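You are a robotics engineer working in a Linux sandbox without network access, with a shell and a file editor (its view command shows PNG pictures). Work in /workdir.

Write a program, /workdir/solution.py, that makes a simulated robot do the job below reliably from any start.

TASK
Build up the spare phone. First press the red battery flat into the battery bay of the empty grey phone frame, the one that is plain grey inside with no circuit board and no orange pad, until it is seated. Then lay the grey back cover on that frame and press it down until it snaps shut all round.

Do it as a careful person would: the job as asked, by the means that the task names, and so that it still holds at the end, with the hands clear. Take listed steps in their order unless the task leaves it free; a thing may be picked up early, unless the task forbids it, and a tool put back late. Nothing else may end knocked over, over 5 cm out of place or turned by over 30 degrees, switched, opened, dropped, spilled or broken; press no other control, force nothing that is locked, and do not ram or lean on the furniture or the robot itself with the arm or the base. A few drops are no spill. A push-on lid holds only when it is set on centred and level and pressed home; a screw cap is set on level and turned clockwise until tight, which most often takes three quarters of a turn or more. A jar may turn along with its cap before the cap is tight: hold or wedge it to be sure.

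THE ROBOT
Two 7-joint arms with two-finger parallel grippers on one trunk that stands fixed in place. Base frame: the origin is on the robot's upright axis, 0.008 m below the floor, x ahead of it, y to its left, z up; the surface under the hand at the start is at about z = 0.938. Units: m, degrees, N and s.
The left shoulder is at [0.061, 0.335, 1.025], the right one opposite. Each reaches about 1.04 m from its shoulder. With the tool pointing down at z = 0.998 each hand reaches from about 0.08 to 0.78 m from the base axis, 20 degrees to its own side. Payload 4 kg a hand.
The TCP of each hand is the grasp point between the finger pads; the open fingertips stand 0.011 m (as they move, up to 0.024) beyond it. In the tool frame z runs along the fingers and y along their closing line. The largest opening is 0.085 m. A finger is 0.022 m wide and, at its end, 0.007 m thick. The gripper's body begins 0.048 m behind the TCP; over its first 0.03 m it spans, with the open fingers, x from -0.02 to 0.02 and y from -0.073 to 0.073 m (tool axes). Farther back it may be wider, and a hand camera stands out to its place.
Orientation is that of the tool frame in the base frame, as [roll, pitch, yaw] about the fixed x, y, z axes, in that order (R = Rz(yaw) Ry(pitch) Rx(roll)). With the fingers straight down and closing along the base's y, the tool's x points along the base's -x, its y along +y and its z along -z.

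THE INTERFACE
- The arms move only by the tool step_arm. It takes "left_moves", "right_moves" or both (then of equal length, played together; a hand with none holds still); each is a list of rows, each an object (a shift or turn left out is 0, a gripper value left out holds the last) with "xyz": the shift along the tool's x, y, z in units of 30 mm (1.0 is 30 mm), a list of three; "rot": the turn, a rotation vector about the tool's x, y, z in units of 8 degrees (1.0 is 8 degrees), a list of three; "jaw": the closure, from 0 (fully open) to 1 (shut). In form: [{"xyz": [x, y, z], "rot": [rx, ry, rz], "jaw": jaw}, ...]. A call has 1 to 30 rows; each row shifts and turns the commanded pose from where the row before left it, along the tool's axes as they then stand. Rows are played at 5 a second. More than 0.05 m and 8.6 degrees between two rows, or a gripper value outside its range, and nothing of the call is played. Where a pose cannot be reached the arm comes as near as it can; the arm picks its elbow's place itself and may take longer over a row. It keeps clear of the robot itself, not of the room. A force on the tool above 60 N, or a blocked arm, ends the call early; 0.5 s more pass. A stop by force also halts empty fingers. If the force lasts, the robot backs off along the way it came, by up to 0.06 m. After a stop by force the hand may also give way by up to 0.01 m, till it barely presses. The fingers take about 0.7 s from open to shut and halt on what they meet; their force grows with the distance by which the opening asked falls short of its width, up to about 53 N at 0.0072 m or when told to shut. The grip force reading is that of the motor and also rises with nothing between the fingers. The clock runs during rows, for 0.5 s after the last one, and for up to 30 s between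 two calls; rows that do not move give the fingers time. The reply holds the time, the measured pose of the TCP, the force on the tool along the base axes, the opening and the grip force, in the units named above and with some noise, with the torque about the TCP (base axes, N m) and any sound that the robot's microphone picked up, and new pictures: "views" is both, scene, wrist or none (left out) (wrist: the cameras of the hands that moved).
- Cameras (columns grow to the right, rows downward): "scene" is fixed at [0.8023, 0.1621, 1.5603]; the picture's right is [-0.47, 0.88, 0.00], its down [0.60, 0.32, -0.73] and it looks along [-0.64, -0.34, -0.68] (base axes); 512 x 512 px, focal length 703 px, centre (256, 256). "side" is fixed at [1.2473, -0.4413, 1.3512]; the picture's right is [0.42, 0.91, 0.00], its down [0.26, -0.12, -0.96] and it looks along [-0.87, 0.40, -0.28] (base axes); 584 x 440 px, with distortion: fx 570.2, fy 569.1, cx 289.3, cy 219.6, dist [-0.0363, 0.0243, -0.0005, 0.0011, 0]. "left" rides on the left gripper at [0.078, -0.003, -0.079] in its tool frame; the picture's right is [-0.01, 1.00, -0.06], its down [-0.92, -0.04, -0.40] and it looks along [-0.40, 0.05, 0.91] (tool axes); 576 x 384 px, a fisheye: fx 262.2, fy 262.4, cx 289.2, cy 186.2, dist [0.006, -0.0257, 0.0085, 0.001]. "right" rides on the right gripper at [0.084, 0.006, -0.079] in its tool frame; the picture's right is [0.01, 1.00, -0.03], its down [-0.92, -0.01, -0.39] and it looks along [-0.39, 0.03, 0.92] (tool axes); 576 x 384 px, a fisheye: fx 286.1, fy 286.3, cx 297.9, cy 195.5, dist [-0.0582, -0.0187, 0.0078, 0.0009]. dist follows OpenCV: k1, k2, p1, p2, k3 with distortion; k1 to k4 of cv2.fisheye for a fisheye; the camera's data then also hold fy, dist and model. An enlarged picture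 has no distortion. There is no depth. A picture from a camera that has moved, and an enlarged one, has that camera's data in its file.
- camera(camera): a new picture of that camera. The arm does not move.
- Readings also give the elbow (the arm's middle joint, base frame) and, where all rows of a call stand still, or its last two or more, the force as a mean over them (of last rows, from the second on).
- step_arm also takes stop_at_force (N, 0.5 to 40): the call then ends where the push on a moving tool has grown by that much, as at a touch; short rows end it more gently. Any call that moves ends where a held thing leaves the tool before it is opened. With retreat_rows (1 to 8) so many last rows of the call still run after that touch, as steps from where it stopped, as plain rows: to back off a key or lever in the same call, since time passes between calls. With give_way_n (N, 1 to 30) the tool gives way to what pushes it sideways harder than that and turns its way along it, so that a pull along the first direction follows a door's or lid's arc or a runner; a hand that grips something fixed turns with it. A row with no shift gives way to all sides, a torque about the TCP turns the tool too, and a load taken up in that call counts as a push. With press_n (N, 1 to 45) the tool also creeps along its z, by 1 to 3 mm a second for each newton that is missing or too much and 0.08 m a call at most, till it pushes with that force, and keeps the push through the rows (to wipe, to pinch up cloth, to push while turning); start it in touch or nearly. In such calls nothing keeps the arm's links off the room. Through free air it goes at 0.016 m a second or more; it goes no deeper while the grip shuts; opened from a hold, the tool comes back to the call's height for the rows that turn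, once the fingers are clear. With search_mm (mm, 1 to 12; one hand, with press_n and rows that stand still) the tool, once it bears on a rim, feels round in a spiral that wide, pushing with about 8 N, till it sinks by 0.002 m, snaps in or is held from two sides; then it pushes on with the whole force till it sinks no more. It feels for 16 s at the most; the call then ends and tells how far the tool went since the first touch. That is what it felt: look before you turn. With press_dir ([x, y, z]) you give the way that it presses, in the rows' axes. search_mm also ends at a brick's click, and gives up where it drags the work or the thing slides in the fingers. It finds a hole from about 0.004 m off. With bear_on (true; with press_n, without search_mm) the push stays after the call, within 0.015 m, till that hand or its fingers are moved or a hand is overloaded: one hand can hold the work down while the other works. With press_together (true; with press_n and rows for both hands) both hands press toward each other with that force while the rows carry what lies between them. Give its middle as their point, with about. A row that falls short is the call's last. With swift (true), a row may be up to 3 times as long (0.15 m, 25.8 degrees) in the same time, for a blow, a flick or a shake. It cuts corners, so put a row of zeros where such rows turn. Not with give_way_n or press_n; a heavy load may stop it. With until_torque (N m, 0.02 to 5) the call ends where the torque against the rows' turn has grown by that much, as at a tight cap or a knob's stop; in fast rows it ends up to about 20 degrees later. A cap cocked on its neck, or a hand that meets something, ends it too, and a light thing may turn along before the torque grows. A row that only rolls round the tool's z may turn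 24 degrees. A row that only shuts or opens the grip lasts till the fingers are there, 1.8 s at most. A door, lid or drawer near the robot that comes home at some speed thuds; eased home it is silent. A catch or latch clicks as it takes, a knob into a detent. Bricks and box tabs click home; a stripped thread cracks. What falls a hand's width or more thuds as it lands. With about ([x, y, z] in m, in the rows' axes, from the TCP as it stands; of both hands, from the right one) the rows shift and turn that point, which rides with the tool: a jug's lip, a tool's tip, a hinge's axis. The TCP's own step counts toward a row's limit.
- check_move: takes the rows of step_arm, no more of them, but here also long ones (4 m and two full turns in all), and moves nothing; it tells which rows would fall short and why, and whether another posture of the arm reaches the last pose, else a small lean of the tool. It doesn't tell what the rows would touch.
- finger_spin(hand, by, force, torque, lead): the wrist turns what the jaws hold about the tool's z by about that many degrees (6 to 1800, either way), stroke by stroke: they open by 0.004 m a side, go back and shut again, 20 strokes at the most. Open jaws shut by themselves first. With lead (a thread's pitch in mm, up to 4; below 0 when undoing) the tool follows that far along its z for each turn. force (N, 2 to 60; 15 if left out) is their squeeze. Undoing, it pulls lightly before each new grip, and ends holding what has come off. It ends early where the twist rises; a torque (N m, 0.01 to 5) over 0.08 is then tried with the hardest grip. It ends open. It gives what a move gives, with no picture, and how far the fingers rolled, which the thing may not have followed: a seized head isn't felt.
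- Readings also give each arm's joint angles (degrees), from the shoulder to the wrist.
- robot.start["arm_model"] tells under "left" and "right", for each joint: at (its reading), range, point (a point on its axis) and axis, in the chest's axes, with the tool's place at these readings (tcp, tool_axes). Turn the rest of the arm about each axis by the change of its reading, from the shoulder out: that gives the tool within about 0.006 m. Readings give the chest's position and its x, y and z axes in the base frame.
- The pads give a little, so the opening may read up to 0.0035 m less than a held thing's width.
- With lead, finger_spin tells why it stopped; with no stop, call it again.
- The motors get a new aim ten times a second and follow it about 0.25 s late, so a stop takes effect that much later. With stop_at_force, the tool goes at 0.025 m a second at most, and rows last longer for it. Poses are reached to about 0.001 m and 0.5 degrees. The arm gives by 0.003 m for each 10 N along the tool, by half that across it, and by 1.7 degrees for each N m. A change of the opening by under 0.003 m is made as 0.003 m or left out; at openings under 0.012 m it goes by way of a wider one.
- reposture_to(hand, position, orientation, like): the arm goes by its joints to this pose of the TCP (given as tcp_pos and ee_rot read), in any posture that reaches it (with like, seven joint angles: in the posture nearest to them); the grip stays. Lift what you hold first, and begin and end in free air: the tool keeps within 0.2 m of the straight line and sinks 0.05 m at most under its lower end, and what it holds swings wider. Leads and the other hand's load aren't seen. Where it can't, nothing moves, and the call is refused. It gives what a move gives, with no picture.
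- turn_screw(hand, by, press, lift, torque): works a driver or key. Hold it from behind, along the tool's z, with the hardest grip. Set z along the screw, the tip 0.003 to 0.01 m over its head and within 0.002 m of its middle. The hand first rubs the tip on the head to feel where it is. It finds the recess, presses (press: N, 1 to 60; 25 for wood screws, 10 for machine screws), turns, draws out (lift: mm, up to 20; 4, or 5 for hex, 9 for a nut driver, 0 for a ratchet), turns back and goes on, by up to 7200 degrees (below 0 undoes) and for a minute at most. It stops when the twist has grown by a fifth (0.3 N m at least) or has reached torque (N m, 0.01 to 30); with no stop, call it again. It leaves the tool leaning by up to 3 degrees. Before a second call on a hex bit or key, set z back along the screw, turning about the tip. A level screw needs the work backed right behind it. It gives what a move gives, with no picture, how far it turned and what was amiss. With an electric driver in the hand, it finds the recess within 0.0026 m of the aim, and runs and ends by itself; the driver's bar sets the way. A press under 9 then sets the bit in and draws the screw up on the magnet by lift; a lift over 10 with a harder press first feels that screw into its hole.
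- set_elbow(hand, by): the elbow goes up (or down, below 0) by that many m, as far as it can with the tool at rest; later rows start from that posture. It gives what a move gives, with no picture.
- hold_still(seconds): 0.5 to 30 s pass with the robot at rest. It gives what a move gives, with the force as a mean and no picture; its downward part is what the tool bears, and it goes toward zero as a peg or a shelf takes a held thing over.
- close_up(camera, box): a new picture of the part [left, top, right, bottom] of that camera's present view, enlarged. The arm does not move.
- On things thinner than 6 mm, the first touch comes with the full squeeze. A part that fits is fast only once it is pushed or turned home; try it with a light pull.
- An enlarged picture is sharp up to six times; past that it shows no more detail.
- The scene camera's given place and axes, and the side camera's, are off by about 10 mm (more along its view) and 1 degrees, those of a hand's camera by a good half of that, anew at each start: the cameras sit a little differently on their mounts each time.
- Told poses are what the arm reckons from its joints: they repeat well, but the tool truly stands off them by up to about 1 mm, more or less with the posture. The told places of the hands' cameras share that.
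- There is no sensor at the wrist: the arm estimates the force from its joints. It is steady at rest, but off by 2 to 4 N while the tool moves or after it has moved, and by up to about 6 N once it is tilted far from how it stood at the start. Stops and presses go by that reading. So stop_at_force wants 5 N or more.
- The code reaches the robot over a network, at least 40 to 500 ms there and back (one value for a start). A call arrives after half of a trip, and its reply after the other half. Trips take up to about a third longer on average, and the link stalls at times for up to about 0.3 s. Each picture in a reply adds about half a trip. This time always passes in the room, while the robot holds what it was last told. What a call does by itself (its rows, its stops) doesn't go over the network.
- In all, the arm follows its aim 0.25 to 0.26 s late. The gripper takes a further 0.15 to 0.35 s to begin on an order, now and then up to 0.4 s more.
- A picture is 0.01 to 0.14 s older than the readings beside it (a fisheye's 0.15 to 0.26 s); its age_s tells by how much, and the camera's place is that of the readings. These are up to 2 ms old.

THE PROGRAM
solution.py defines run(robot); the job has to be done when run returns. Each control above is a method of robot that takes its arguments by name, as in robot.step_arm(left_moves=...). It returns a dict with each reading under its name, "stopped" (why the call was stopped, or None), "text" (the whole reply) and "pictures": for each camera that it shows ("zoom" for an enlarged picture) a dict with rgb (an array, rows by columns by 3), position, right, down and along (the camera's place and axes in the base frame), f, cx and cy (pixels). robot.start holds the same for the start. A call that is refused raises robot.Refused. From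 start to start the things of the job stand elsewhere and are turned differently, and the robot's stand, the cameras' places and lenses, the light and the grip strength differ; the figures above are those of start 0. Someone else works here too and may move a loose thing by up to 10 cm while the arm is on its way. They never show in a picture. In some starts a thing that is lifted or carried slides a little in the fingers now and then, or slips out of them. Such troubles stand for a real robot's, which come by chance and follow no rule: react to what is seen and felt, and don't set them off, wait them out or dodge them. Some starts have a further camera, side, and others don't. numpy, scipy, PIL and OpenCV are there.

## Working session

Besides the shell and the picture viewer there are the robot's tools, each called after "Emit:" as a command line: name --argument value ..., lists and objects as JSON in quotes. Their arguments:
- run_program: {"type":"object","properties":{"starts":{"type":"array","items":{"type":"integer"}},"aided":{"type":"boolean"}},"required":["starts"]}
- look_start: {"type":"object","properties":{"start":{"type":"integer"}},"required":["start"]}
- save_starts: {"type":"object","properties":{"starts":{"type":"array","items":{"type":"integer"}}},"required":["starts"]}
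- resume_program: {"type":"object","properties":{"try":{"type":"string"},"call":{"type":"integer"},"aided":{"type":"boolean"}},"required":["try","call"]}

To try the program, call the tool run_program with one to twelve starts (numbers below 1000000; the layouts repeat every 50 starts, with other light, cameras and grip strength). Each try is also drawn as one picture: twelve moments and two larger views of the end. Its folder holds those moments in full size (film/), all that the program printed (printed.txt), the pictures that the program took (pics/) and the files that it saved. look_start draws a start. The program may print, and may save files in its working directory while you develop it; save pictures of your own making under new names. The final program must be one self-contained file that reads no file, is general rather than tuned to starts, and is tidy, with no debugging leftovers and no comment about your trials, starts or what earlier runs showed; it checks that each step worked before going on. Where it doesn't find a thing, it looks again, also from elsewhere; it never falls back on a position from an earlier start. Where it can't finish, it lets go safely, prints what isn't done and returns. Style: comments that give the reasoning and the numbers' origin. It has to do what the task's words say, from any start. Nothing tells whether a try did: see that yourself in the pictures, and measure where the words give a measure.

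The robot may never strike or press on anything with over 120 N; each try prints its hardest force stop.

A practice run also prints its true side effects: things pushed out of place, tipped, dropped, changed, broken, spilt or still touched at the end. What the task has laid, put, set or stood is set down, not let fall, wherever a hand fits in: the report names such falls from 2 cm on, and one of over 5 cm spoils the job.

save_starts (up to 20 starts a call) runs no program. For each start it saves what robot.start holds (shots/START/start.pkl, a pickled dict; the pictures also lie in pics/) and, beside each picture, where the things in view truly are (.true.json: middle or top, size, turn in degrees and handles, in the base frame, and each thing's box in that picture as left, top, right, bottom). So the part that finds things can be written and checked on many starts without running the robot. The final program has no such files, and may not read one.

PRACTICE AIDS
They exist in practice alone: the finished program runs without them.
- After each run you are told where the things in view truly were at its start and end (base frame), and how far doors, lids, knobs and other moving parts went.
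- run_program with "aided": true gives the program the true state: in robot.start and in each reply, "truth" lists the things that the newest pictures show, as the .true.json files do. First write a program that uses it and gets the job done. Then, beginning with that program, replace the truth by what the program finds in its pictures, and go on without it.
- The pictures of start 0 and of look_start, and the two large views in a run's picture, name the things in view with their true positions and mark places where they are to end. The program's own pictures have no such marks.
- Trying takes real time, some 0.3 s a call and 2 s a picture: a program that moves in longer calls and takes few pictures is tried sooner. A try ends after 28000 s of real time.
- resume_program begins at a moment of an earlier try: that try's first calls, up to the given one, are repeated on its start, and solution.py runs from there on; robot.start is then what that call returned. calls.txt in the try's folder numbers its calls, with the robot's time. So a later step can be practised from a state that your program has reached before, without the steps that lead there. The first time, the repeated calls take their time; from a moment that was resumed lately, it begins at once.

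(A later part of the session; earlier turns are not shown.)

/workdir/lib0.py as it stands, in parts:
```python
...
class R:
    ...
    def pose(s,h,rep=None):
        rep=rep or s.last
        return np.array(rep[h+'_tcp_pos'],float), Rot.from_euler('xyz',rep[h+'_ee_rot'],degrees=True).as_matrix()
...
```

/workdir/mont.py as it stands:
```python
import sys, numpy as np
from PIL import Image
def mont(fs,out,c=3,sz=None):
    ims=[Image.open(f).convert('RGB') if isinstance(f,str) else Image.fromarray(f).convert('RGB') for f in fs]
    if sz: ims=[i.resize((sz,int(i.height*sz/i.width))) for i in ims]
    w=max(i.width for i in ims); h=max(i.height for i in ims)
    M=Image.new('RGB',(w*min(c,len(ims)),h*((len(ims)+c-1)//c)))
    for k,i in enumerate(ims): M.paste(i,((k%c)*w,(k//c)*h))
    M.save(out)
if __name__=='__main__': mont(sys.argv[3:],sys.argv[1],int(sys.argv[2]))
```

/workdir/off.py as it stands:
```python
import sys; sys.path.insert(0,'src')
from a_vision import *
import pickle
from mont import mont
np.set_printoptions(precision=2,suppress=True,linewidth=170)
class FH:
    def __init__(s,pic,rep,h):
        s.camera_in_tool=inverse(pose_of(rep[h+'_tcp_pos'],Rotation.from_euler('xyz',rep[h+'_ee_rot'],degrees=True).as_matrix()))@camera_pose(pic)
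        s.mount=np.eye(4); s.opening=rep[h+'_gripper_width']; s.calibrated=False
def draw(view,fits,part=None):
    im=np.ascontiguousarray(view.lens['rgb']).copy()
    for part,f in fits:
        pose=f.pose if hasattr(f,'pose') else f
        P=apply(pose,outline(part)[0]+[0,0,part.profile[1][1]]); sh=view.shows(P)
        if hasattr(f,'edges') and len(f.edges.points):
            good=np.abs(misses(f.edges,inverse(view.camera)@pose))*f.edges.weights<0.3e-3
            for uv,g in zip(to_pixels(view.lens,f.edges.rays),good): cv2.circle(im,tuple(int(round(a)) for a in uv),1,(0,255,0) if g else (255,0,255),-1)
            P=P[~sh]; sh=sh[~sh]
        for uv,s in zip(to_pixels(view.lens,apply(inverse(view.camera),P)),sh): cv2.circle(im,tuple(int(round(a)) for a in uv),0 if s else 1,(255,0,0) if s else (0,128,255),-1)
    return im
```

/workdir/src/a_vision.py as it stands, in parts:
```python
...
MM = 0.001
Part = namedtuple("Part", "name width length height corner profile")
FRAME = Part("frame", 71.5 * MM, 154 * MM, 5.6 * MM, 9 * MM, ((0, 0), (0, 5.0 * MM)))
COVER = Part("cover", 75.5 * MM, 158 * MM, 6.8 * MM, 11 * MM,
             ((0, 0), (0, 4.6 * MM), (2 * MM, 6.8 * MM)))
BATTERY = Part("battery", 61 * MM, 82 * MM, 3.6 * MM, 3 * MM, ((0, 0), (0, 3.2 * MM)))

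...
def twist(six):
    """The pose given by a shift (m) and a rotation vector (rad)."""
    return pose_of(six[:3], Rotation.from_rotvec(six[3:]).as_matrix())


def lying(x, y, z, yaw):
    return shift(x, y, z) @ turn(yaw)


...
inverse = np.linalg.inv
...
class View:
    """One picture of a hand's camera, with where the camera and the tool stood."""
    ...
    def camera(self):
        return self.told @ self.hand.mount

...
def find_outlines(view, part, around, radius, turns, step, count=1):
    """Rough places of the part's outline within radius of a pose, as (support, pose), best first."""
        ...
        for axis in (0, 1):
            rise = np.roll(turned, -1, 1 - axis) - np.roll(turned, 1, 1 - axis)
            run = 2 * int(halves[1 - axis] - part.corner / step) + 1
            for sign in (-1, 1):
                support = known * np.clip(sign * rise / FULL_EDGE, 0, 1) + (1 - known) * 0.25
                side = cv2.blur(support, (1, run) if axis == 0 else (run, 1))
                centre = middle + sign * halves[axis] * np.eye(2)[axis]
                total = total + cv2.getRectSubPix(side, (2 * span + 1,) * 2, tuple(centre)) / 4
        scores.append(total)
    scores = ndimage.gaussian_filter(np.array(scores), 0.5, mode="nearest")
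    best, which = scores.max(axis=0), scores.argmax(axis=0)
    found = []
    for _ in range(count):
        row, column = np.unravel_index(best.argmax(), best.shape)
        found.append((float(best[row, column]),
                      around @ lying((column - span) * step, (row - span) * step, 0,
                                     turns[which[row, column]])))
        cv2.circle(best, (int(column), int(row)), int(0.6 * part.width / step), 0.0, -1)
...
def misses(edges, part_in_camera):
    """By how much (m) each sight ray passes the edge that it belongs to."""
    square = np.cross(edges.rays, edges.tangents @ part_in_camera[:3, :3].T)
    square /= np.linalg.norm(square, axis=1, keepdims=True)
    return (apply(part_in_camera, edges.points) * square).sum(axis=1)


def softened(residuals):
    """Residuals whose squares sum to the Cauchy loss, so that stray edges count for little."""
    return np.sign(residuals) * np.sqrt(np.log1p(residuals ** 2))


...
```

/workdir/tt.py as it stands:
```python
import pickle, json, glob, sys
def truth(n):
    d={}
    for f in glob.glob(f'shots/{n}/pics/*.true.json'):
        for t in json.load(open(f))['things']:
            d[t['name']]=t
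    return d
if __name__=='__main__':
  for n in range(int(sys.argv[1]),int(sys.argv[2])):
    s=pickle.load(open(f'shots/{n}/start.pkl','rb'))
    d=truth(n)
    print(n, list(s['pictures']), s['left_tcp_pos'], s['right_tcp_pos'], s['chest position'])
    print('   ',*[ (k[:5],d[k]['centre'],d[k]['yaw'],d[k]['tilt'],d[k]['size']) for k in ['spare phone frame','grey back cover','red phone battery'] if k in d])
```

View /workdir/pics/a.png

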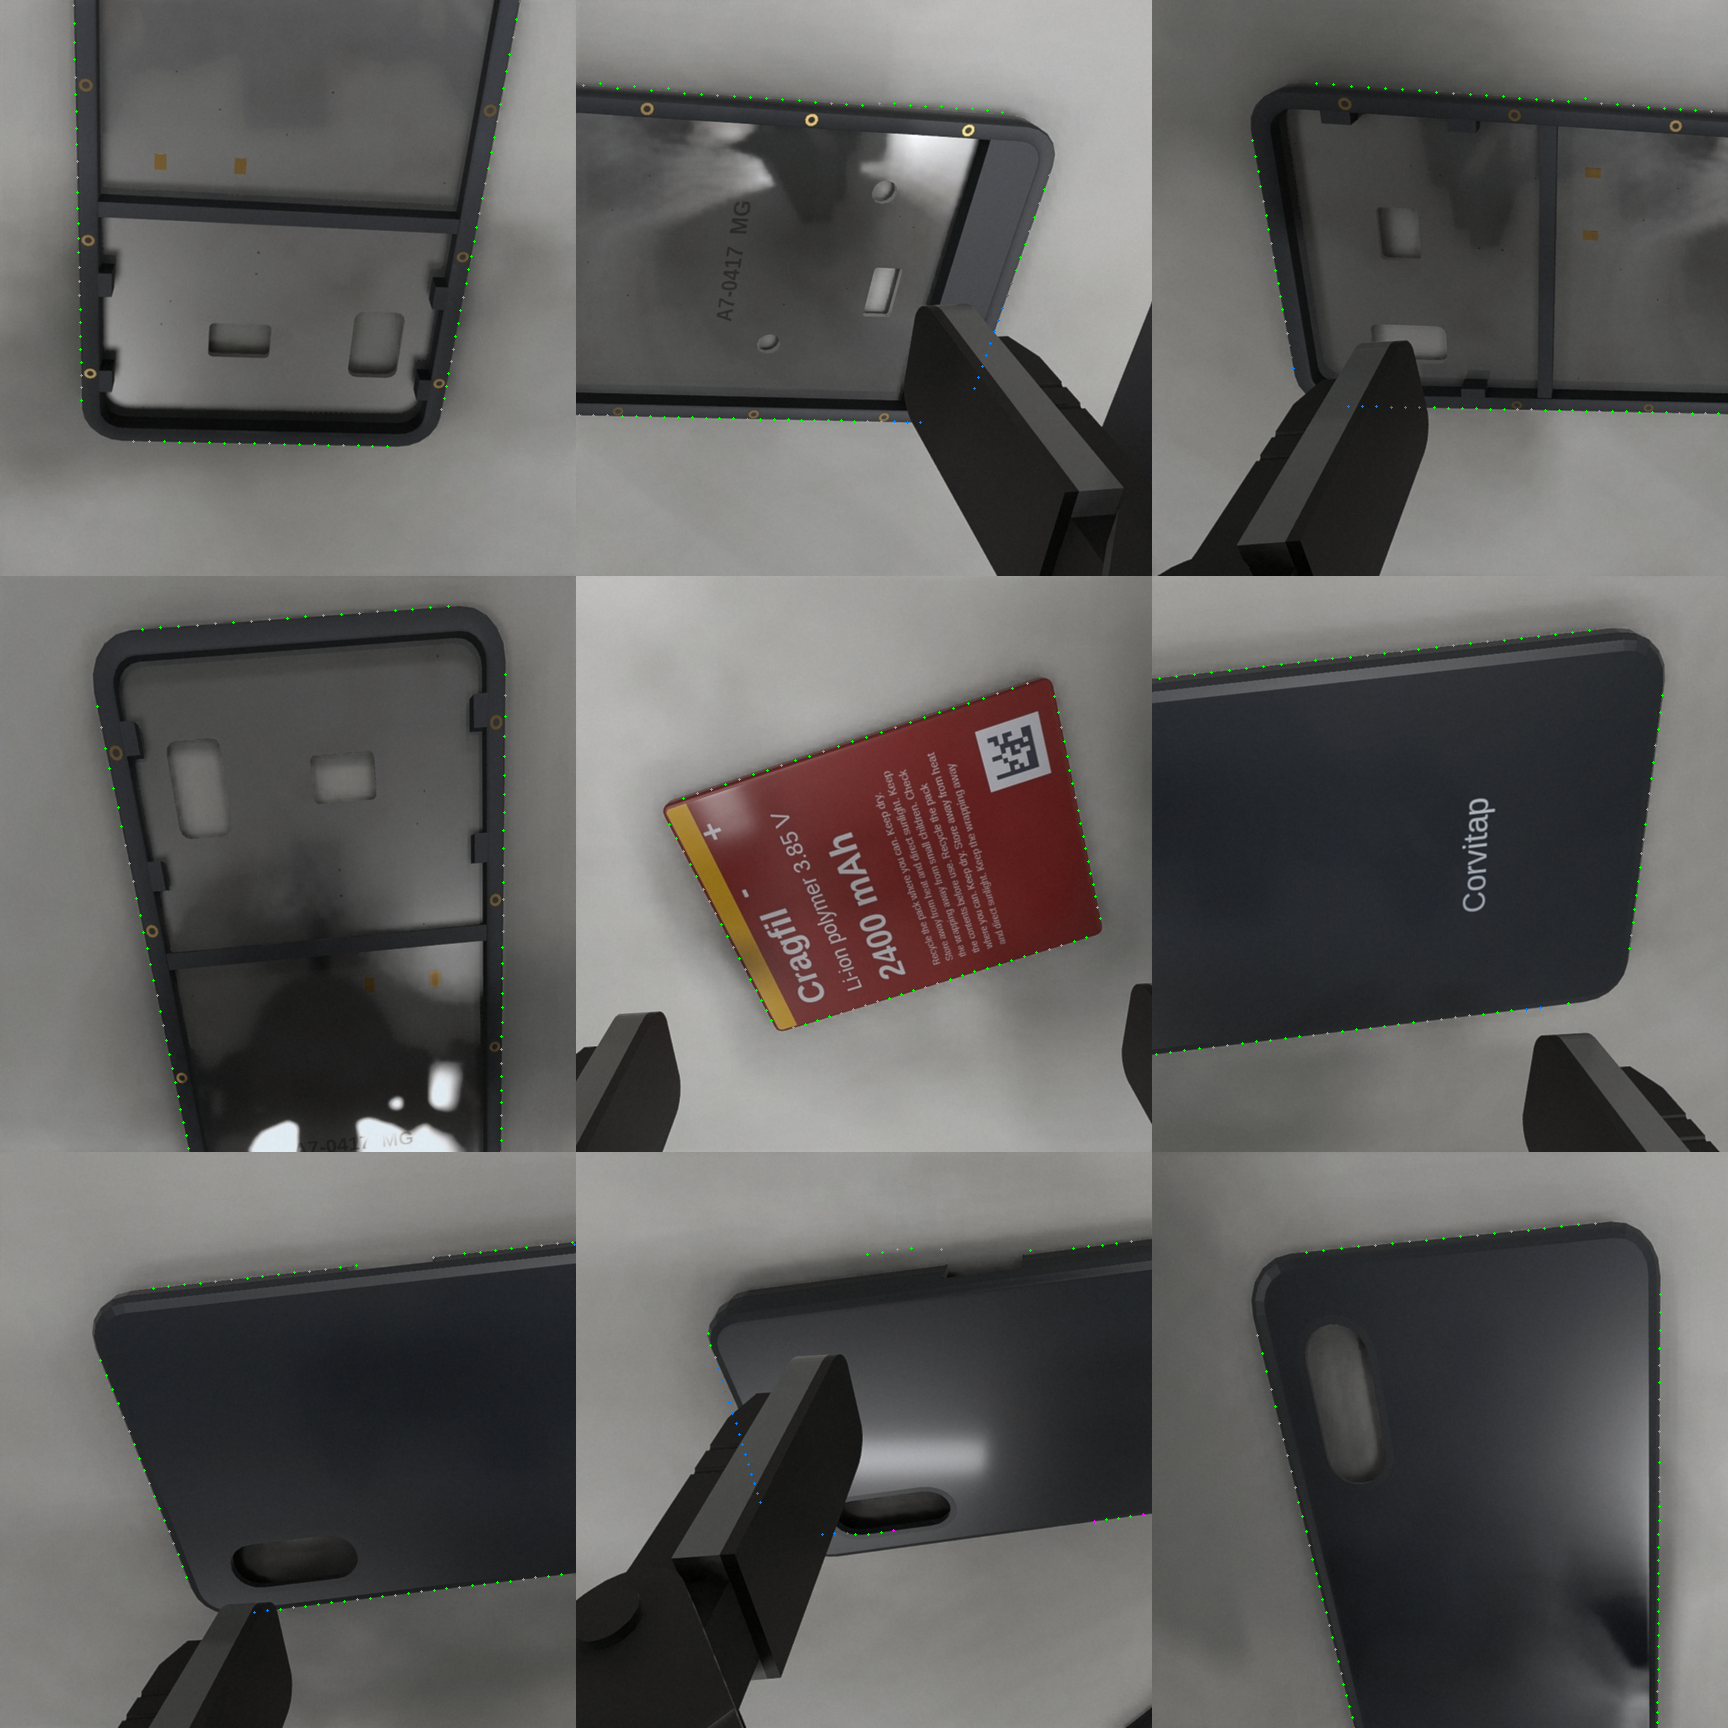

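```bash
cd /workdir; cat > t2.py <<'E'
from off import *
FS=pickle.load(open('t1.pkl','rb'))
for tag,part in (('frame',FRAME),('bat',BATTERY),('cov',COVER)):
    fs=[f for t,f in FS if t==tag and f.support>0.8]
    base=fs[0].pose.copy(); base[2,3]=0.9373
    def res(x,ret=False):
        out=[];lo=[]
        for k,f in enumerate(fs):
            e=f.edges; n=np.cross(e.tangents,[0,0,1.]); P=e.points.copy()
            P+=n*np.where(e.sides<2,x[3],x[4])[:,None]/2*1e-3
            low=e.weights<1
            P[:,2]+=np.where(low,x[6],x[5])*1e-3
            T=base@twist(np.r_[x[:2]*1e-3,0,0,0,x[2]*1e-2])@twist(x[7+6*k:13+6*k]*([.15e-3]*3+[.7e-3]*3))
            out.append(misses(e._replace(points=P),inverse(f.view.camera)@T)*e.weights/0.08e-3); lo.append(low)
        if ret: return np.concatenate(out)*0.08,np.concatenate(lo)
        return np.concatenate([softened(np.concatenate(out))*0.4,x[7:]])
    s=least_squares(res,np.zeros(7+6*len(fs)))
    r,lo=res(s.x,True); sd=np.sqrt(np.diag(np.linalg.inv(s.jac.T@s.jac)))[3:7]
    print(tag,'w',part.width*1e3+s.x[3],'l',part.length*1e3+s.x[4],'h',part.profile[1][1]*1e3+s.x[5],'foot',s.x[6],sd,r[~lo].std(),r[lo].std())
E
python3 t2.py
cat > t3.py <<'E'
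from off import *
from tt import truth
import time
ims=[]
for n in range(20):
    s=pickle.load(open(f'shots/{n}/start.pkl','rb')); T=truth(n)
    for h in ('left','right'):
        v=View(s['pictures'][h],FH(s['pictures'][h],s,h))
        c=v.camera[:3,3]; t0=time.time()
        a=lying(0.52,c[1],0.931,0)
        ph=find_outlines(v,FRAME,a,0.25,np.arange(0,180,3),0.0025,6)
        b=find_outlines(v,BATTERY,a,0.25,np.arange(0,180,5),0.0025,2)
        def nm(p):
            d={k:np.hypot(*(p[:2,3]-t['centre'][:2])) for k,t in T.items() if k in ('spare phone frame','grey back cover','red phone battery','customer phone','black phone under repair')}
            k=min(d,key=d.get); return k[:5] if d[k]<0.03 else '-'
        print(n,h,' '.join('%s %.2f'%(nm(p),sc) for sc,p in ph),'|',' '.join('%s %.2f'%(nm(p),sc) for sc,p in b),'%.1f'%(time.time()-t0))
E
python3 t3.py
```

```text
frame w 71.52463399976985 l 154.12120114342386 h 4.985776090139784 foot 0.4779766620932265 [0.05 0.12 0.1  0.26] 0.05452516161220037 0.10872877657882225
bat w 60.66706157519677 l 81.65845204556986 h 3.0709076511077207 foot 1.6615092039645387 [0.07 0.11 0.15 0.4 ] 0.02520239984458591 0.08426941313907896
cov w 74.70424354032208 l 157.2486899065587 h 4.738304653955537 foot -1.2982540194935044 [0.12 0.23 0.18 0.59] 0.02176042747262799 0.17636416331670943
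0 left - 0.64 - 0.44 - 0.43 - 0.43 - 0.43 - 0.42 | - 0.76 - 0.42 0.2
0 right - 0.58 grey  0.58 - 0.55 - 0.49 - 0.46 - 0.44 | - 0.38 - 0.32 0.2
1 left - 0.68 - 0.53 - 0.45 - 0.45 - 0.45 - 0.44 | - 0.62 - 0.39 0.2
1 right grey  0.94 - 0.83 - 0.59 - 0.56 - 0.51 - 0.51 | - 0.30 - 0.29 0.2
2 left - 0.68 - 0.48 - 0.48 - 0.47 - 0.45 - 0.45 | red p 0.78 - 0.43 0.2
2 right - 0.87 grey  0.85 - 0.66 black 0.66 - 0.56 - 0.49 | - 0.36 - 0.32 0.2
3 left - 0.85 - 0.60 - 0.59 - 0.45 - 0.45 - 0.44 | - 0.67 - 0.39 0.2
3 right grey  0.82 - 0.61 - 0.58 spare 0.47 - 0.45 - 0.43 | - 0.57 - 0.43 0.2
4 left - 0.82 - 0.54 spare 0.51 - 0.48 - 0.45 - 0.45 | - 0.67 - 0.39 0.2
4 right - 0.91 grey  0.88 - 0.83 spare 0.56 - 0.54 - 0.53 | - 0.29 - 0.26 0.2
5 left - 0.47 - 0.46 - 0.46 - 0.45 - 0.45 - 0.45 | - 0.83 red p 0.43 0.2
5 right - 0.85 - 0.74 grey  0.74 - 0.63 black 0.59 - 0.53 | - 0.30 - 0.30 0.2
6 left - 0.66 - 0.50 - 0.47 - 0.47 - 0.45 - 0.44 | red p 0.76 black 0.30 0.2
6 right grey  0.93 - 0.89 - 0.70 - 0.65 - 0.61 - 0.54 | - 0.28 - 0.28 0.2
7 left - 0.60 - 0.48 - 0.45 - 0.45 - 0.44 - 0.44 | - 0.72 - 0.45 0.2
7 right grey  0.90 - 0.78 - 0.62 - 0.62 - 0.56 - 0.55 | - 0.31 - 0.28 0.2
8 left - 0.55 - 0.47 - 0.44 - 0.42 - 0.42 - 0.42 | - 0.72 - 0.38 0.2
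8 right grey  0.92 - 0.91 - 0.63 - 0.58 - 0.57 - 0.53 | - 0.52 - 0.42 0.2
9 left - 0.79 - 0.60 - 0.57 - 0.54 - 0.52 grey  0.50 | - 0.61 red p 0.33 0.2
9 right grey  0.94 spare 0.86 - 0.61 - 0.61 - 0.59 - 0.56 | - 0.31 - 0.28 0.2
10 left - 0.62 - 0.47 - 0.45 - 0.43 - 0.42 - 0.40 | - 0.72 - 0.37 0.2
10 right - 0.55 - 0.51 - 0.49 black 0.48 custo 0.48 - 0.47 | - 0.27 - 0.27 0.2
11 left - 0.70 - 0.50 - 0.46 - 0.45 - 0.45 - 0.45 | - 0.78 - 0.42 0.2
11 right grey  0.64 - 0.58 - 0.53 - 0.47 - 0.46 - 0.45 | - 0.26 - 0.26 0.2
12 left spare 0.85 - 0.80 - 0.52 - 0.48 - 0.47 - 0.45 | - 0.69 - 0.39 0.2
12 right - 0.63 grey  0.46 - 0.44 - 0.42 - 0.41 - 0.41 | - 0.29 - 0.28 0.2
13 left - 0.80 - 0.54 - 0.51 - 0.44 - 0.43 - 0.42 | - 0.61 - 0.43 0.2
13 right - 0.89 grey  0.83 - 0.60 black 0.54 - 0.53 - 0.50 | - 0.28 black 0.28 0.2
14 left - 0.64 - 0.46 - 0.44 - 0.43 - 0.42 - 0.42 | - 0.69 - 0.35 0.2
14 right - 0.74 - 0.57 black 0.56 - 0.53 - 0.52 - 0.51 | black 0.30 black 0.27 0.2
15 left - 0.53 red p 0.52 - 0.43 - 0.42 - 0.41 - 0.41 | - 0.79 red p 0.42 0.2
15 right - 0.73 - 0.65 - 0.63 - 0.52 grey  0.50 - 0.49 | - 0.28 - 0.28 0.2
16 left spare 0.65 - 0.55 - 0.52 - 0.48 - 0.45 - 0.45 | - 0.59 red p 0.36 0.2
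16 right grey  0.93 - 0.66 - 0.65 custo 0.58 - 0.54 - 0.54 | - 0.27 - 0.25 0.2
17 left - 0.49 - 0.45 - 0.45 - 0.44 spare 0.44 - 0.44 | - 0.63 - 0.40 0.2
17 right - 0.73 - 0.67 grey  0.61 spare 0.52 - 0.51 custo 0.49 | - 0.26 - 0.25 0.2
18 left - 0.72 - 0.48 - 0.47 - 0.45 - 0.44 - 0.43 | - 0.75 - 0.40 0.2
18 right - 0.55 - 0.54 - 0.53 - 0.48 - 0.47 - 0.44 | - 0.30 - 0.28 0.2
19 left - 0.69 - 0.58 - 0.43 - 0.43 - 0.41 - 0.41 | - 0.53 - 0.39 0.2
19 right - 0.89 grey  0.79 - 0.77 - 0.55 - 0.54 - 0.54 | - 0.43 - 0.35 0.2
```

```bash
cd /workdir; python3 - <<'E'
s=open('src/a_vision.py').read()
s=s.replace("        scores.append(total)\n","""        back = cv2.getRotationMatrix2D((span, span), -float(angle), 1.0)
        scores.append(cv2.warpAffine(total, back, total.shape))
""")
s=s.replace("((0, 0), (0, 5.0 * MM))","((0, 0.4 * MM), (0, 5.0 * MM))").replace("(0, 4.6 * MM), (2 * MM, 6.8 * MM)","(0.4 * MM, 4.8 * MM), (2.6 * MM, 6.8 * MM)").replace("((0, 0), (0, 3.2 * MM))","((0, 1.5 * MM), (0.17 * MM, 3.1 * MM))")
open('src/a_vision.py','w').write(s)
E
python3 t3.py
```

```text
0 left spare 0.68 - 0.45 - 0.45 - 0.44 red p 0.42 - 0.41 | red p 0.81 - 0.45 0.2
0 right black 0.60 grey  0.58 spare 0.57 - 0.48 - 0.44 - 0.43 | - 0.29 - 0.27 0.2
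1 left spare 0.73 - 0.55 - 0.47 - 0.47 - 0.46 - 0.40 | red p 0.68 - 0.42 0.2
1 right grey  0.93 black 0.90 spare 0.63 - 0.54 - 0.51 - 0.50 | red p 0.28 - 0.25 0.2
2 left spare 0.74 - 0.51 - 0.50 - 0.48 - 0.47 - 0.47 | red p 0.75 red p 0.29 0.2
2 right black 0.94 grey  0.82 spare 0.70 - 0.52 - 0.50 - 0.50 | - 0.27 - 0.25 0.2
3 left spare 0.83 - 0.59 - 0.58 - 0.47 - 0.44 - 0.41 | red p 0.78 - 0.42 0.2
3 right grey  0.81 black 0.65 spare 0.64 - 0.48 - 0.46 - 0.45 | red p 0.39 black 0.25 0.2
4 left spare 0.92 - 0.51 - 0.50 - 0.45 - 0.44 - 0.44 | red p 0.69 - 0.37 0.2
4 right black 0.98 spare 0.93 grey  0.88 - 0.52 - 0.50 - 0.50 | - 0.25 - 0.25 0.2
5 left - 0.50 spare 0.50 - 0.49 - 0.49 - 0.45 - 0.45 | red p 0.84 - 0.34 0.2
5 right black 0.90 spare 0.79 grey  0.73 - 0.52 - 0.50 - 0.50 | - 0.25 - 0.25 0.2
6 left spare 0.71 - 0.53 - 0.50 - 0.46 - 0.45 - 0.45 | red p 0.74 - 0.28 0.2
6 right black 0.97 grey  0.92 spare 0.79 - 0.58 - 0.56 - 0.49 | - 0.27 - 0.26 0.2
7 left spare 0.68 - 0.47 - 0.47 - 0.46 - 0.45 - 0.45 | red p 0.82 - 0.49 0.2
7 right grey  0.91 spare 0.86 black 0.65 custo 0.59 - 0.58 - 0.58 | black 0.31 - 0.28 0.2
8 left spare 0.60 - 0.52 - 0.46 - 0.44 - 0.43 - 0.43 | red p 0.71 - 0.28 0.2
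8 right black 0.98 grey  0.93 spare 0.66 - 0.51 - 0.50 - 0.50 | red p 0.46 red p 0.36 0.2
9 left spare 0.89 grey  0.64 black 0.57 - 0.50 - 0.50 - 0.45 | red p 0.65 - 0.26 0.2
9 right grey  0.92 spare 0.91 custo 0.68 black 0.63 - 0.58 - 0.54 | black 0.31 - 0.29 0.2
10 left spare 0.63 - 0.49 - 0.47 - 0.45 - 0.42 - 0.41 | red p 0.70 - 0.28 0.2
10 right grey  0.54 black 0.52 - 0.51 custo 0.50 - 0.49 spare 0.46 | - 0.28 - 0.26 0.2
11 left spare 0.76 - 0.53 - 0.46 - 0.45 - 0.43 - 0.42 | red p 0.87 - 0.46 0.2
11 right grey  0.64 spare 0.61 - 0.50 - 0.48 custo 0.46 - 0.46 | - 0.26 - 0.25 0.2
12 left spare 0.86 - 0.53 - 0.48 - 0.46 - 0.45 - 0.45 | red p 0.78 - 0.42 0.2
12 right grey  0.62 - 0.45 - 0.45 - 0.43 - 0.43 black 0.41 | - 0.28 - 0.27 0.2
13 left spare 0.91 - 0.52 - 0.46 - 0.43 - 0.43 - 0.43 | red p 0.68 - 0.46 0.2
13 right grey  0.88 black 0.64 - 0.63 - 0.53 spare 0.50 custo 0.50 | black 0.29 - 0.25 0.2
14 left spare 0.72 - 0.47 - 0.44 - 0.44 - 0.43 - 0.43 | red p 0.77 - 0.35 0.2
14 right grey  0.74 black 0.58 - 0.55 spare 0.55 - 0.54 custo 0.48 | black 0.32 - 0.25 0.2
15 left spare 0.54 - 0.52 - 0.45 red p 0.42 - 0.41 - 0.41 | red p 0.83 - 0.39 0.2
15 right black 0.76 spare 0.67 grey  0.62 - 0.58 custo 0.48 - 0.48 | - 0.25 - 0.25 0.2
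16 left spare 0.66 - 0.50 - 0.48 - 0.46 - 0.46 - 0.43 | red p 0.59 - 0.35 0.2
16 right grey  0.91 black 0.70 spare 0.70 custo 0.62 - 0.53 - 0.51 | black 0.30 - 0.25 0.2
17 left black 0.52 - 0.49 - 0.47 spare 0.46 - 0.46 - 0.45 | red p 0.67 - 0.32 0.2
17 right spare 0.73 grey  0.71 black 0.65 custo 0.52 - 0.48 - 0.47 | black 0.29 - 0.25 0.2
18 left spare 0.74 black 0.52 - 0.48 - 0.43 - 0.43 - 0.42 | red p 0.83 - 0.33 0.2
18 right black 0.60 spare 0.57 grey  0.53 - 0.51 - 0.47 - 0.47 | - 0.30 - 0.27 0.2
19 left spare 0.73 - 0.60 - 0.44 - 0.44 - 0.42 - 0.42 | red p 0.56 - 0.40 0.2
19 right black 0.93 spare 0.79 grey  0.78 - 0.56 custo 0.50 - 0.50 | - 0.25 - 0.25 0.2
```

```bash
cd /workdir && ls && cat src/a_vision.py
```

```text
ba0.py
ba1.pkl
ba1.py
ba2.py
ba3.py
lib0.py
mont.py
off.py
pics
runs
shots
solution.py
src
start0
t1.pkl
t1.py
t2.py
t3.py
tt.py
from collections import namedtuple

import cv2
import numpy as np
from scipy import ndimage
from scipy.optimize import least_squares
from scipy.spatial.transform import Rotation

MM = 0.001

Part = namedtuple("Part", "name width length height corner profile")
FRAME = Part("frame", 71.5 * MM, 154 * MM, 5.6 * MM, 9 * MM, ((0, 0.4 * MM), (0, 5.0 * MM)))
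COVER = Part("cover", 75.5 * MM, 158 * MM, 6.8 * MM, 11 * MM,
             ((0, 0), (0.4 * MM, 4.8 * MM), (2.6 * MM, 6.8 * MM)))
BATTERY = Part("battery", 61 * MM, 82 * MM, 3.6 * MM, 3 * MM, ((0, 1.5 * MM), (0.17 * MM, 3.1 * MM)))


def pose_of(position, rotation):
    pose = np.eye(4)
    pose[:3, :3], pose[:3, 3] = rotation, position
    return pose


def shift(x=0.0, y=0.0, z=0.0):
    return pose_of([x, y, z], np.eye(3))


def turn(degrees):
    return pose_of([0, 0, 0], Rotation.from_euler("z", degrees, degrees=True).as_matrix())


def twist(six):
    """The pose given by a shift (m) and a rotation vector (rad)."""
    return pose_of(six[:3], Rotation.from_rotvec(six[3:]).as_matrix())


def lying(x, y, z, yaw):
    return shift(x, y, z) @ turn(yaw)


def yaw_of(pose):
    return float(np.degrees(np.arctan2(pose[1, 0], pose[0, 0])))


def wrap(degrees):
    return (degrees + 180.0) % 360.0 - 180.0


def apply(pose, points):
    return np.asarray(points) @ pose[:3, :3].T + pose[:3, 3]


inverse = np.linalg.inv


def tip_reach(opening):
    return float(np.interp(opening / MM, [0, 34.4, 61.2, 68.4, 76.4, 80.4, 85.2],
                           [23.8, 22.7, 18.2, 16.4, 13.8, 12.4, 10.5])) * MM


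def camera_pose(picture):
    axes = np.stack([picture["right"], picture["down"], picture["along"]], axis=1)
    return pose_of(picture["position"], Rotation.from_matrix(axes).as_matrix())


def to_pixels(lens, points):
    """Pixels of points given in the camera's own axes."""
    x, y, z = np.moveaxis(points, -1, 0)
    if lens.get("model") == "fisheye":
        radius = np.maximum(np.hypot(x, y), 1e-9)
        angle = np.arctan2(radius, z)
        scale = angle * np.polyval([*lens["dist"][::-1], 1.0], angle ** 2) / radius
    else:
        scale = 1.0 / np.maximum(z, 1e-3)
    return np.stack([lens["cx"] + lens["f"] * scale * x,
                     lens["cy"] + lens.get("fy", lens["f"]) * scale * y], axis=-1)


class View:
    """One picture of a hand's camera, with where the camera and the tool stood."""

    def __init__(self, picture, hand):
        self.lens, self.hand, self.opening = picture, hand, hand.opening
        self.told = camera_pose(picture)
        self.tool = self.told @ inverse(hand.camera_in_tool)
        rgb = picture["rgb"].astype(np.float32)
        grey = rgb.mean(axis=2)
        low, high = np.percentile(grey, [70, 90])
        self.rgb = rgb / np.maximum(np.median(rgb[(grey >= low) & (grey <= high)], axis=0), 1.0)

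    @property
    def camera(self):
        return self.told @ self.hand.mount

    def contrast(self, part):
        """An image that steps up from the part to what lies round it."""
        if part is BATTERY:
            return (self.rgb[..., 2] - self.rgb[..., 0]) / (self.rgb.sum(axis=2) + 0.3)
        return np.minimum(self.rgb.mean(axis=2), 1.15)

    def sample(self, image, points):
        pixels = to_pixels(self.lens, apply(inverse(self.camera), points)).astype(np.float32)
        return cv2.remap(image, pixels, None, cv2.INTER_LINEAR, borderMode=cv2.BORDER_REPLICATE)

    def shows(self, points):
        """Which points lie in the picture and not behind the hand's own fingers."""
        seen = apply(inverse(self.camera), points)
        pixels = to_pixels(self.lens, seen)
        inside = ((pixels > 2) & (pixels < np.array(self.rgb.shape[1::-1]) - 3)).all(axis=-1)
        inside &= seen[..., 2] > 0.5 * np.linalg.norm(seen, axis=-1)
        eye = (inverse(self.tool) @ self.camera)[:3, 3]
        rays = apply(inverse(self.tool), points) - eye
        ahead = np.minimum(rays[..., 0], -1e-6)
        margin = 2 * MM if self.hand.calibrated else 7 * MM
        for face in (11 * MM + margin, 0.0, -11 * MM - margin):
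            along = (face - eye[0]) / ahead
            out = np.abs(eye[1] + along * rays[..., 1]) - self.opening / 2
            up = tip_reach(self.opening) - eye[2] - along * rays[..., 2]
            finger = (up > -margin) & (out > -margin) & (out < 12 * MM + 0.6 * up + margin)
            inside &= ~((along < 1.02) & (finger | (up > 48 * MM)))
        return inside

    def pixel_size(self, point):
        return float(np.linalg.norm(point - self.camera[:3, 3])) / self.lens["f"]


def grid(pose, half_x, half_y, step):
    """Points of a rectangle in the pose's xy plane; columns run along its x, rows along its y."""
    nx, ny = int(round(half_x / step)), int(round(half_y / step))
    y, x = np.mgrid[-ny:ny + 1, -nx:nx + 1] * step
    return apply(pose, np.stack([x, y, np.zeros_like(x)], axis=-1))


FULL_EDGE = 0.16


def find_outlines(view, part, around, radius, turns, step, count=1):
    """Rough places of the part's outline within radius of a pose, as (support, pose), best first."""
    half = radius + np.hypot(part.width, part.length) / 2 + 4 * step
    points = grid(around @ shift(z=0.7 * part.height), half, half, step)
    blur = max(0.4 * step / view.pixel_size(around[:3, 3]), 0.3)
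    image = view.sample(cv2.GaussianBlur(view.contrast(part), (0, 0), blur), points)
    shown = cv2.erode(view.shows(points).astype(np.float32), np.ones((3, 3)))
    size = image.shape[0]
    middle = size // 2
    span = int(radius / step)
    halves = np.array([part.width, part.length]) / 2 / step
    scores = []
    for angle in turns:
        warp = cv2.getRotationMatrix2D((middle, middle), float(angle), 1.0)
        turned = cv2.warpAffine(image, warp, (size, size), borderMode=cv2.BORDER_REPLICATE)
        known = cv2.warpAffine(shown, warp, (size, size))
        total = 0.0
        for axis in (0, 1):
            rise = np.roll(turned, -1, 1 - axis) - np.roll(turned, 1, 1 - axis)
            run = 2 * int(halves[1 - axis] - part.corner / step) + 1
            for sign in (-1, 1):
                support = known * np.clip(sign * rise / FULL_EDGE, 0, 1) + (1 - known) * 0.25
                side = cv2.blur(support, (1, run) if axis == 0 else (run, 1))
                centre = middle + sign * halves[axis] * np.eye(2)[axis]
                total = total + cv2.getRectSubPix(side, (2 * span + 1,) * 2, tuple(centre)) / 4
        back = cv2.getRotationMatrix2D((span, span), -float(angle), 1.0)
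        scores.append(cv2.warpAffine(total, back, total.shape))
    scores = ndimage.gaussian_filter(np.array(scores), 0.5, mode="nearest")
    best, which = scores.max(axis=0), scores.argmax(axis=0)
    found = []
    for _ in range(count):
        row, column = np.unravel_index(best.argmax(), best.shape)
        found.append((float(best[row, column]),
                      around @ lying((column - span) * step, (row - span) * step, 0,
                                     turns[which[row, column]])))
        cv2.circle(best, (int(column), int(row)), int(0.6 * part.width / step), 0.0, -1)
    return found


def outline(part):
    """Points every 3 mm along the four straight sides, their outward normals and sides."""
    points, normals, sides = [], [], []
    halves = (part.width / 2, part.length / 2)
    for side, (axis, sign) in enumerate([(0, -1), (0, 1), (1, -1), (1, 1)]):
        run = halves[1 - axis] - part.corner - 1 * MM
        for along in np.linspace(-run, run, int(2 * run / (3 * MM)) + 1):
            normals.append(sign * np.eye(3)[axis])
            points.append(normals[-1] * halves[axis] + along * np.eye(3)[1 - axis])
            sides.append(side)
    return np.array(points), np.array(normals), np.array(sides)


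Edges = namedtuple("Edges", "points tangents rays sides weights expected")


def find_edges(view, part, pose, reach):
    """Sight rays to the part's silhouette, looked for within reach of where pose puts it."""
    feet, normals, sides = outline(part)
    tangents = np.cross([0, 0, 1.0], normals)
    eye = (inverse(pose) @ view.camera)[:3, 3]
    rings = np.array([feet - inset * normals + [0, 0, z] for inset, z in part.profile])
    outward = ((rings - eye) * normals).sum(axis=2) / (eye[2] - rings[..., 2])
    ring = outward.argmax(axis=0)
    points = rings[ring, np.arange(len(feet))]

    pixel = view.pixel_size(pose[:3, 3])
    step = pixel / 3
    offsets = np.arange(-int(reach / step) - 6, int(reach / step) + 7) * step
    across = points[:, None] + offsets[:, None] * normals[:, None]
    image = view.contrast(part)
    profiles = np.mean([view.sample(image, apply(pose, across + along * tangents[:, None]))
                        for along in np.linspace(-1.2, 1.2, 7) * MM], axis=0)
    rise = 10 * ndimage.gaussian_filter1d(profiles, 2.5, axis=1, order=1, mode="nearest")
    shown = view.shows(apply(pose, points))
    keep, hits = [], []
    for i in np.flatnonzero(shown):
        before, here, after = rise[i, 5:-7], rise[i, 6:-6], rise[i, 7:-5]
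        peaks = np.flatnonzero((here > before) & (here >= after)
                               & (here > max(0.4 * FULL_EDGE, 0.5 * here.max())))
        if len(peaks):
            j = peaks[-1]
            fine = 0.5 * (before[j] - after[j]) / (before[j] - 2 * here[j] + after[j])
            keep.append(i)
            hits.append(points[i] + (offsets[6 + j] + fine * step) * normals[i])
    rays = apply(inverse(view.camera) @ pose, np.reshape(hits, (-1, 3)))
    weights = np.where(ring == 0, 0.4, 1.0)
    return Edges(points[keep], tangents[keep], rays, sides[keep], weights[keep], int(shown.sum()))


def misses(edges, part_in_camera):
    """By how much (m) each sight ray passes the edge that it belongs to."""
    square = np.cross(edges.rays, edges.tangents @ part_in_camera[:3, :3].T)
    square /= np.linalg.norm(square, axis=1, keepdims=True)
    return (apply(part_in_camera, edges.points) * square).sum(axis=1)


def softened(residuals):
    """Residuals whose squares sum to the Cauchy loss, so that stray edges count for little."""
    return np.sign(residuals) * np.sqrt(np.log1p(residuals ** 2))


Fit = namedtuple("Fit", "pose support edges view")


def fit_outline(view, part, guess, height_doubt, tilt_doubt, reach=2.5 * MM):
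    doubt = np.array([10 * MM, 10 * MM, height_doubt, *np.radians([tilt_doubt, tilt_doubt, 5])])
    change = np.zeros(6)
    for within in (reach, max(reach / 2, 1.2 * MM), 0.8 * MM):
        edges = find_edges(view, part, guess @ twist(change * doubt), within)
        if len(edges.points) < 20:
            return Fit(guess, 0.0, edges, view)
        seen = inverse(view.camera) @ guess

        def residuals(x):
            miss = misses(edges, seen @ twist(x * doubt))
            return np.concatenate([softened(miss * edges.weights / (within / 5)), x])

        change = least_squares(residuals, change, method="lm", max_nfev=300).x
    good = np.abs(misses(edges, seen @ twist(change * doubt))) * edges.weights < 0.3 * MM
    per_side = np.bincount(edges.sides[good], minlength=4)
    pinned = per_side[:2].max() >= 8 and per_side[2:].max() >= 6 and (per_side >= 4).sum() >= 3
    return Fit(guess @ twist(change * doubt), good.sum() / edges.expected * pinned, edges, view)
```

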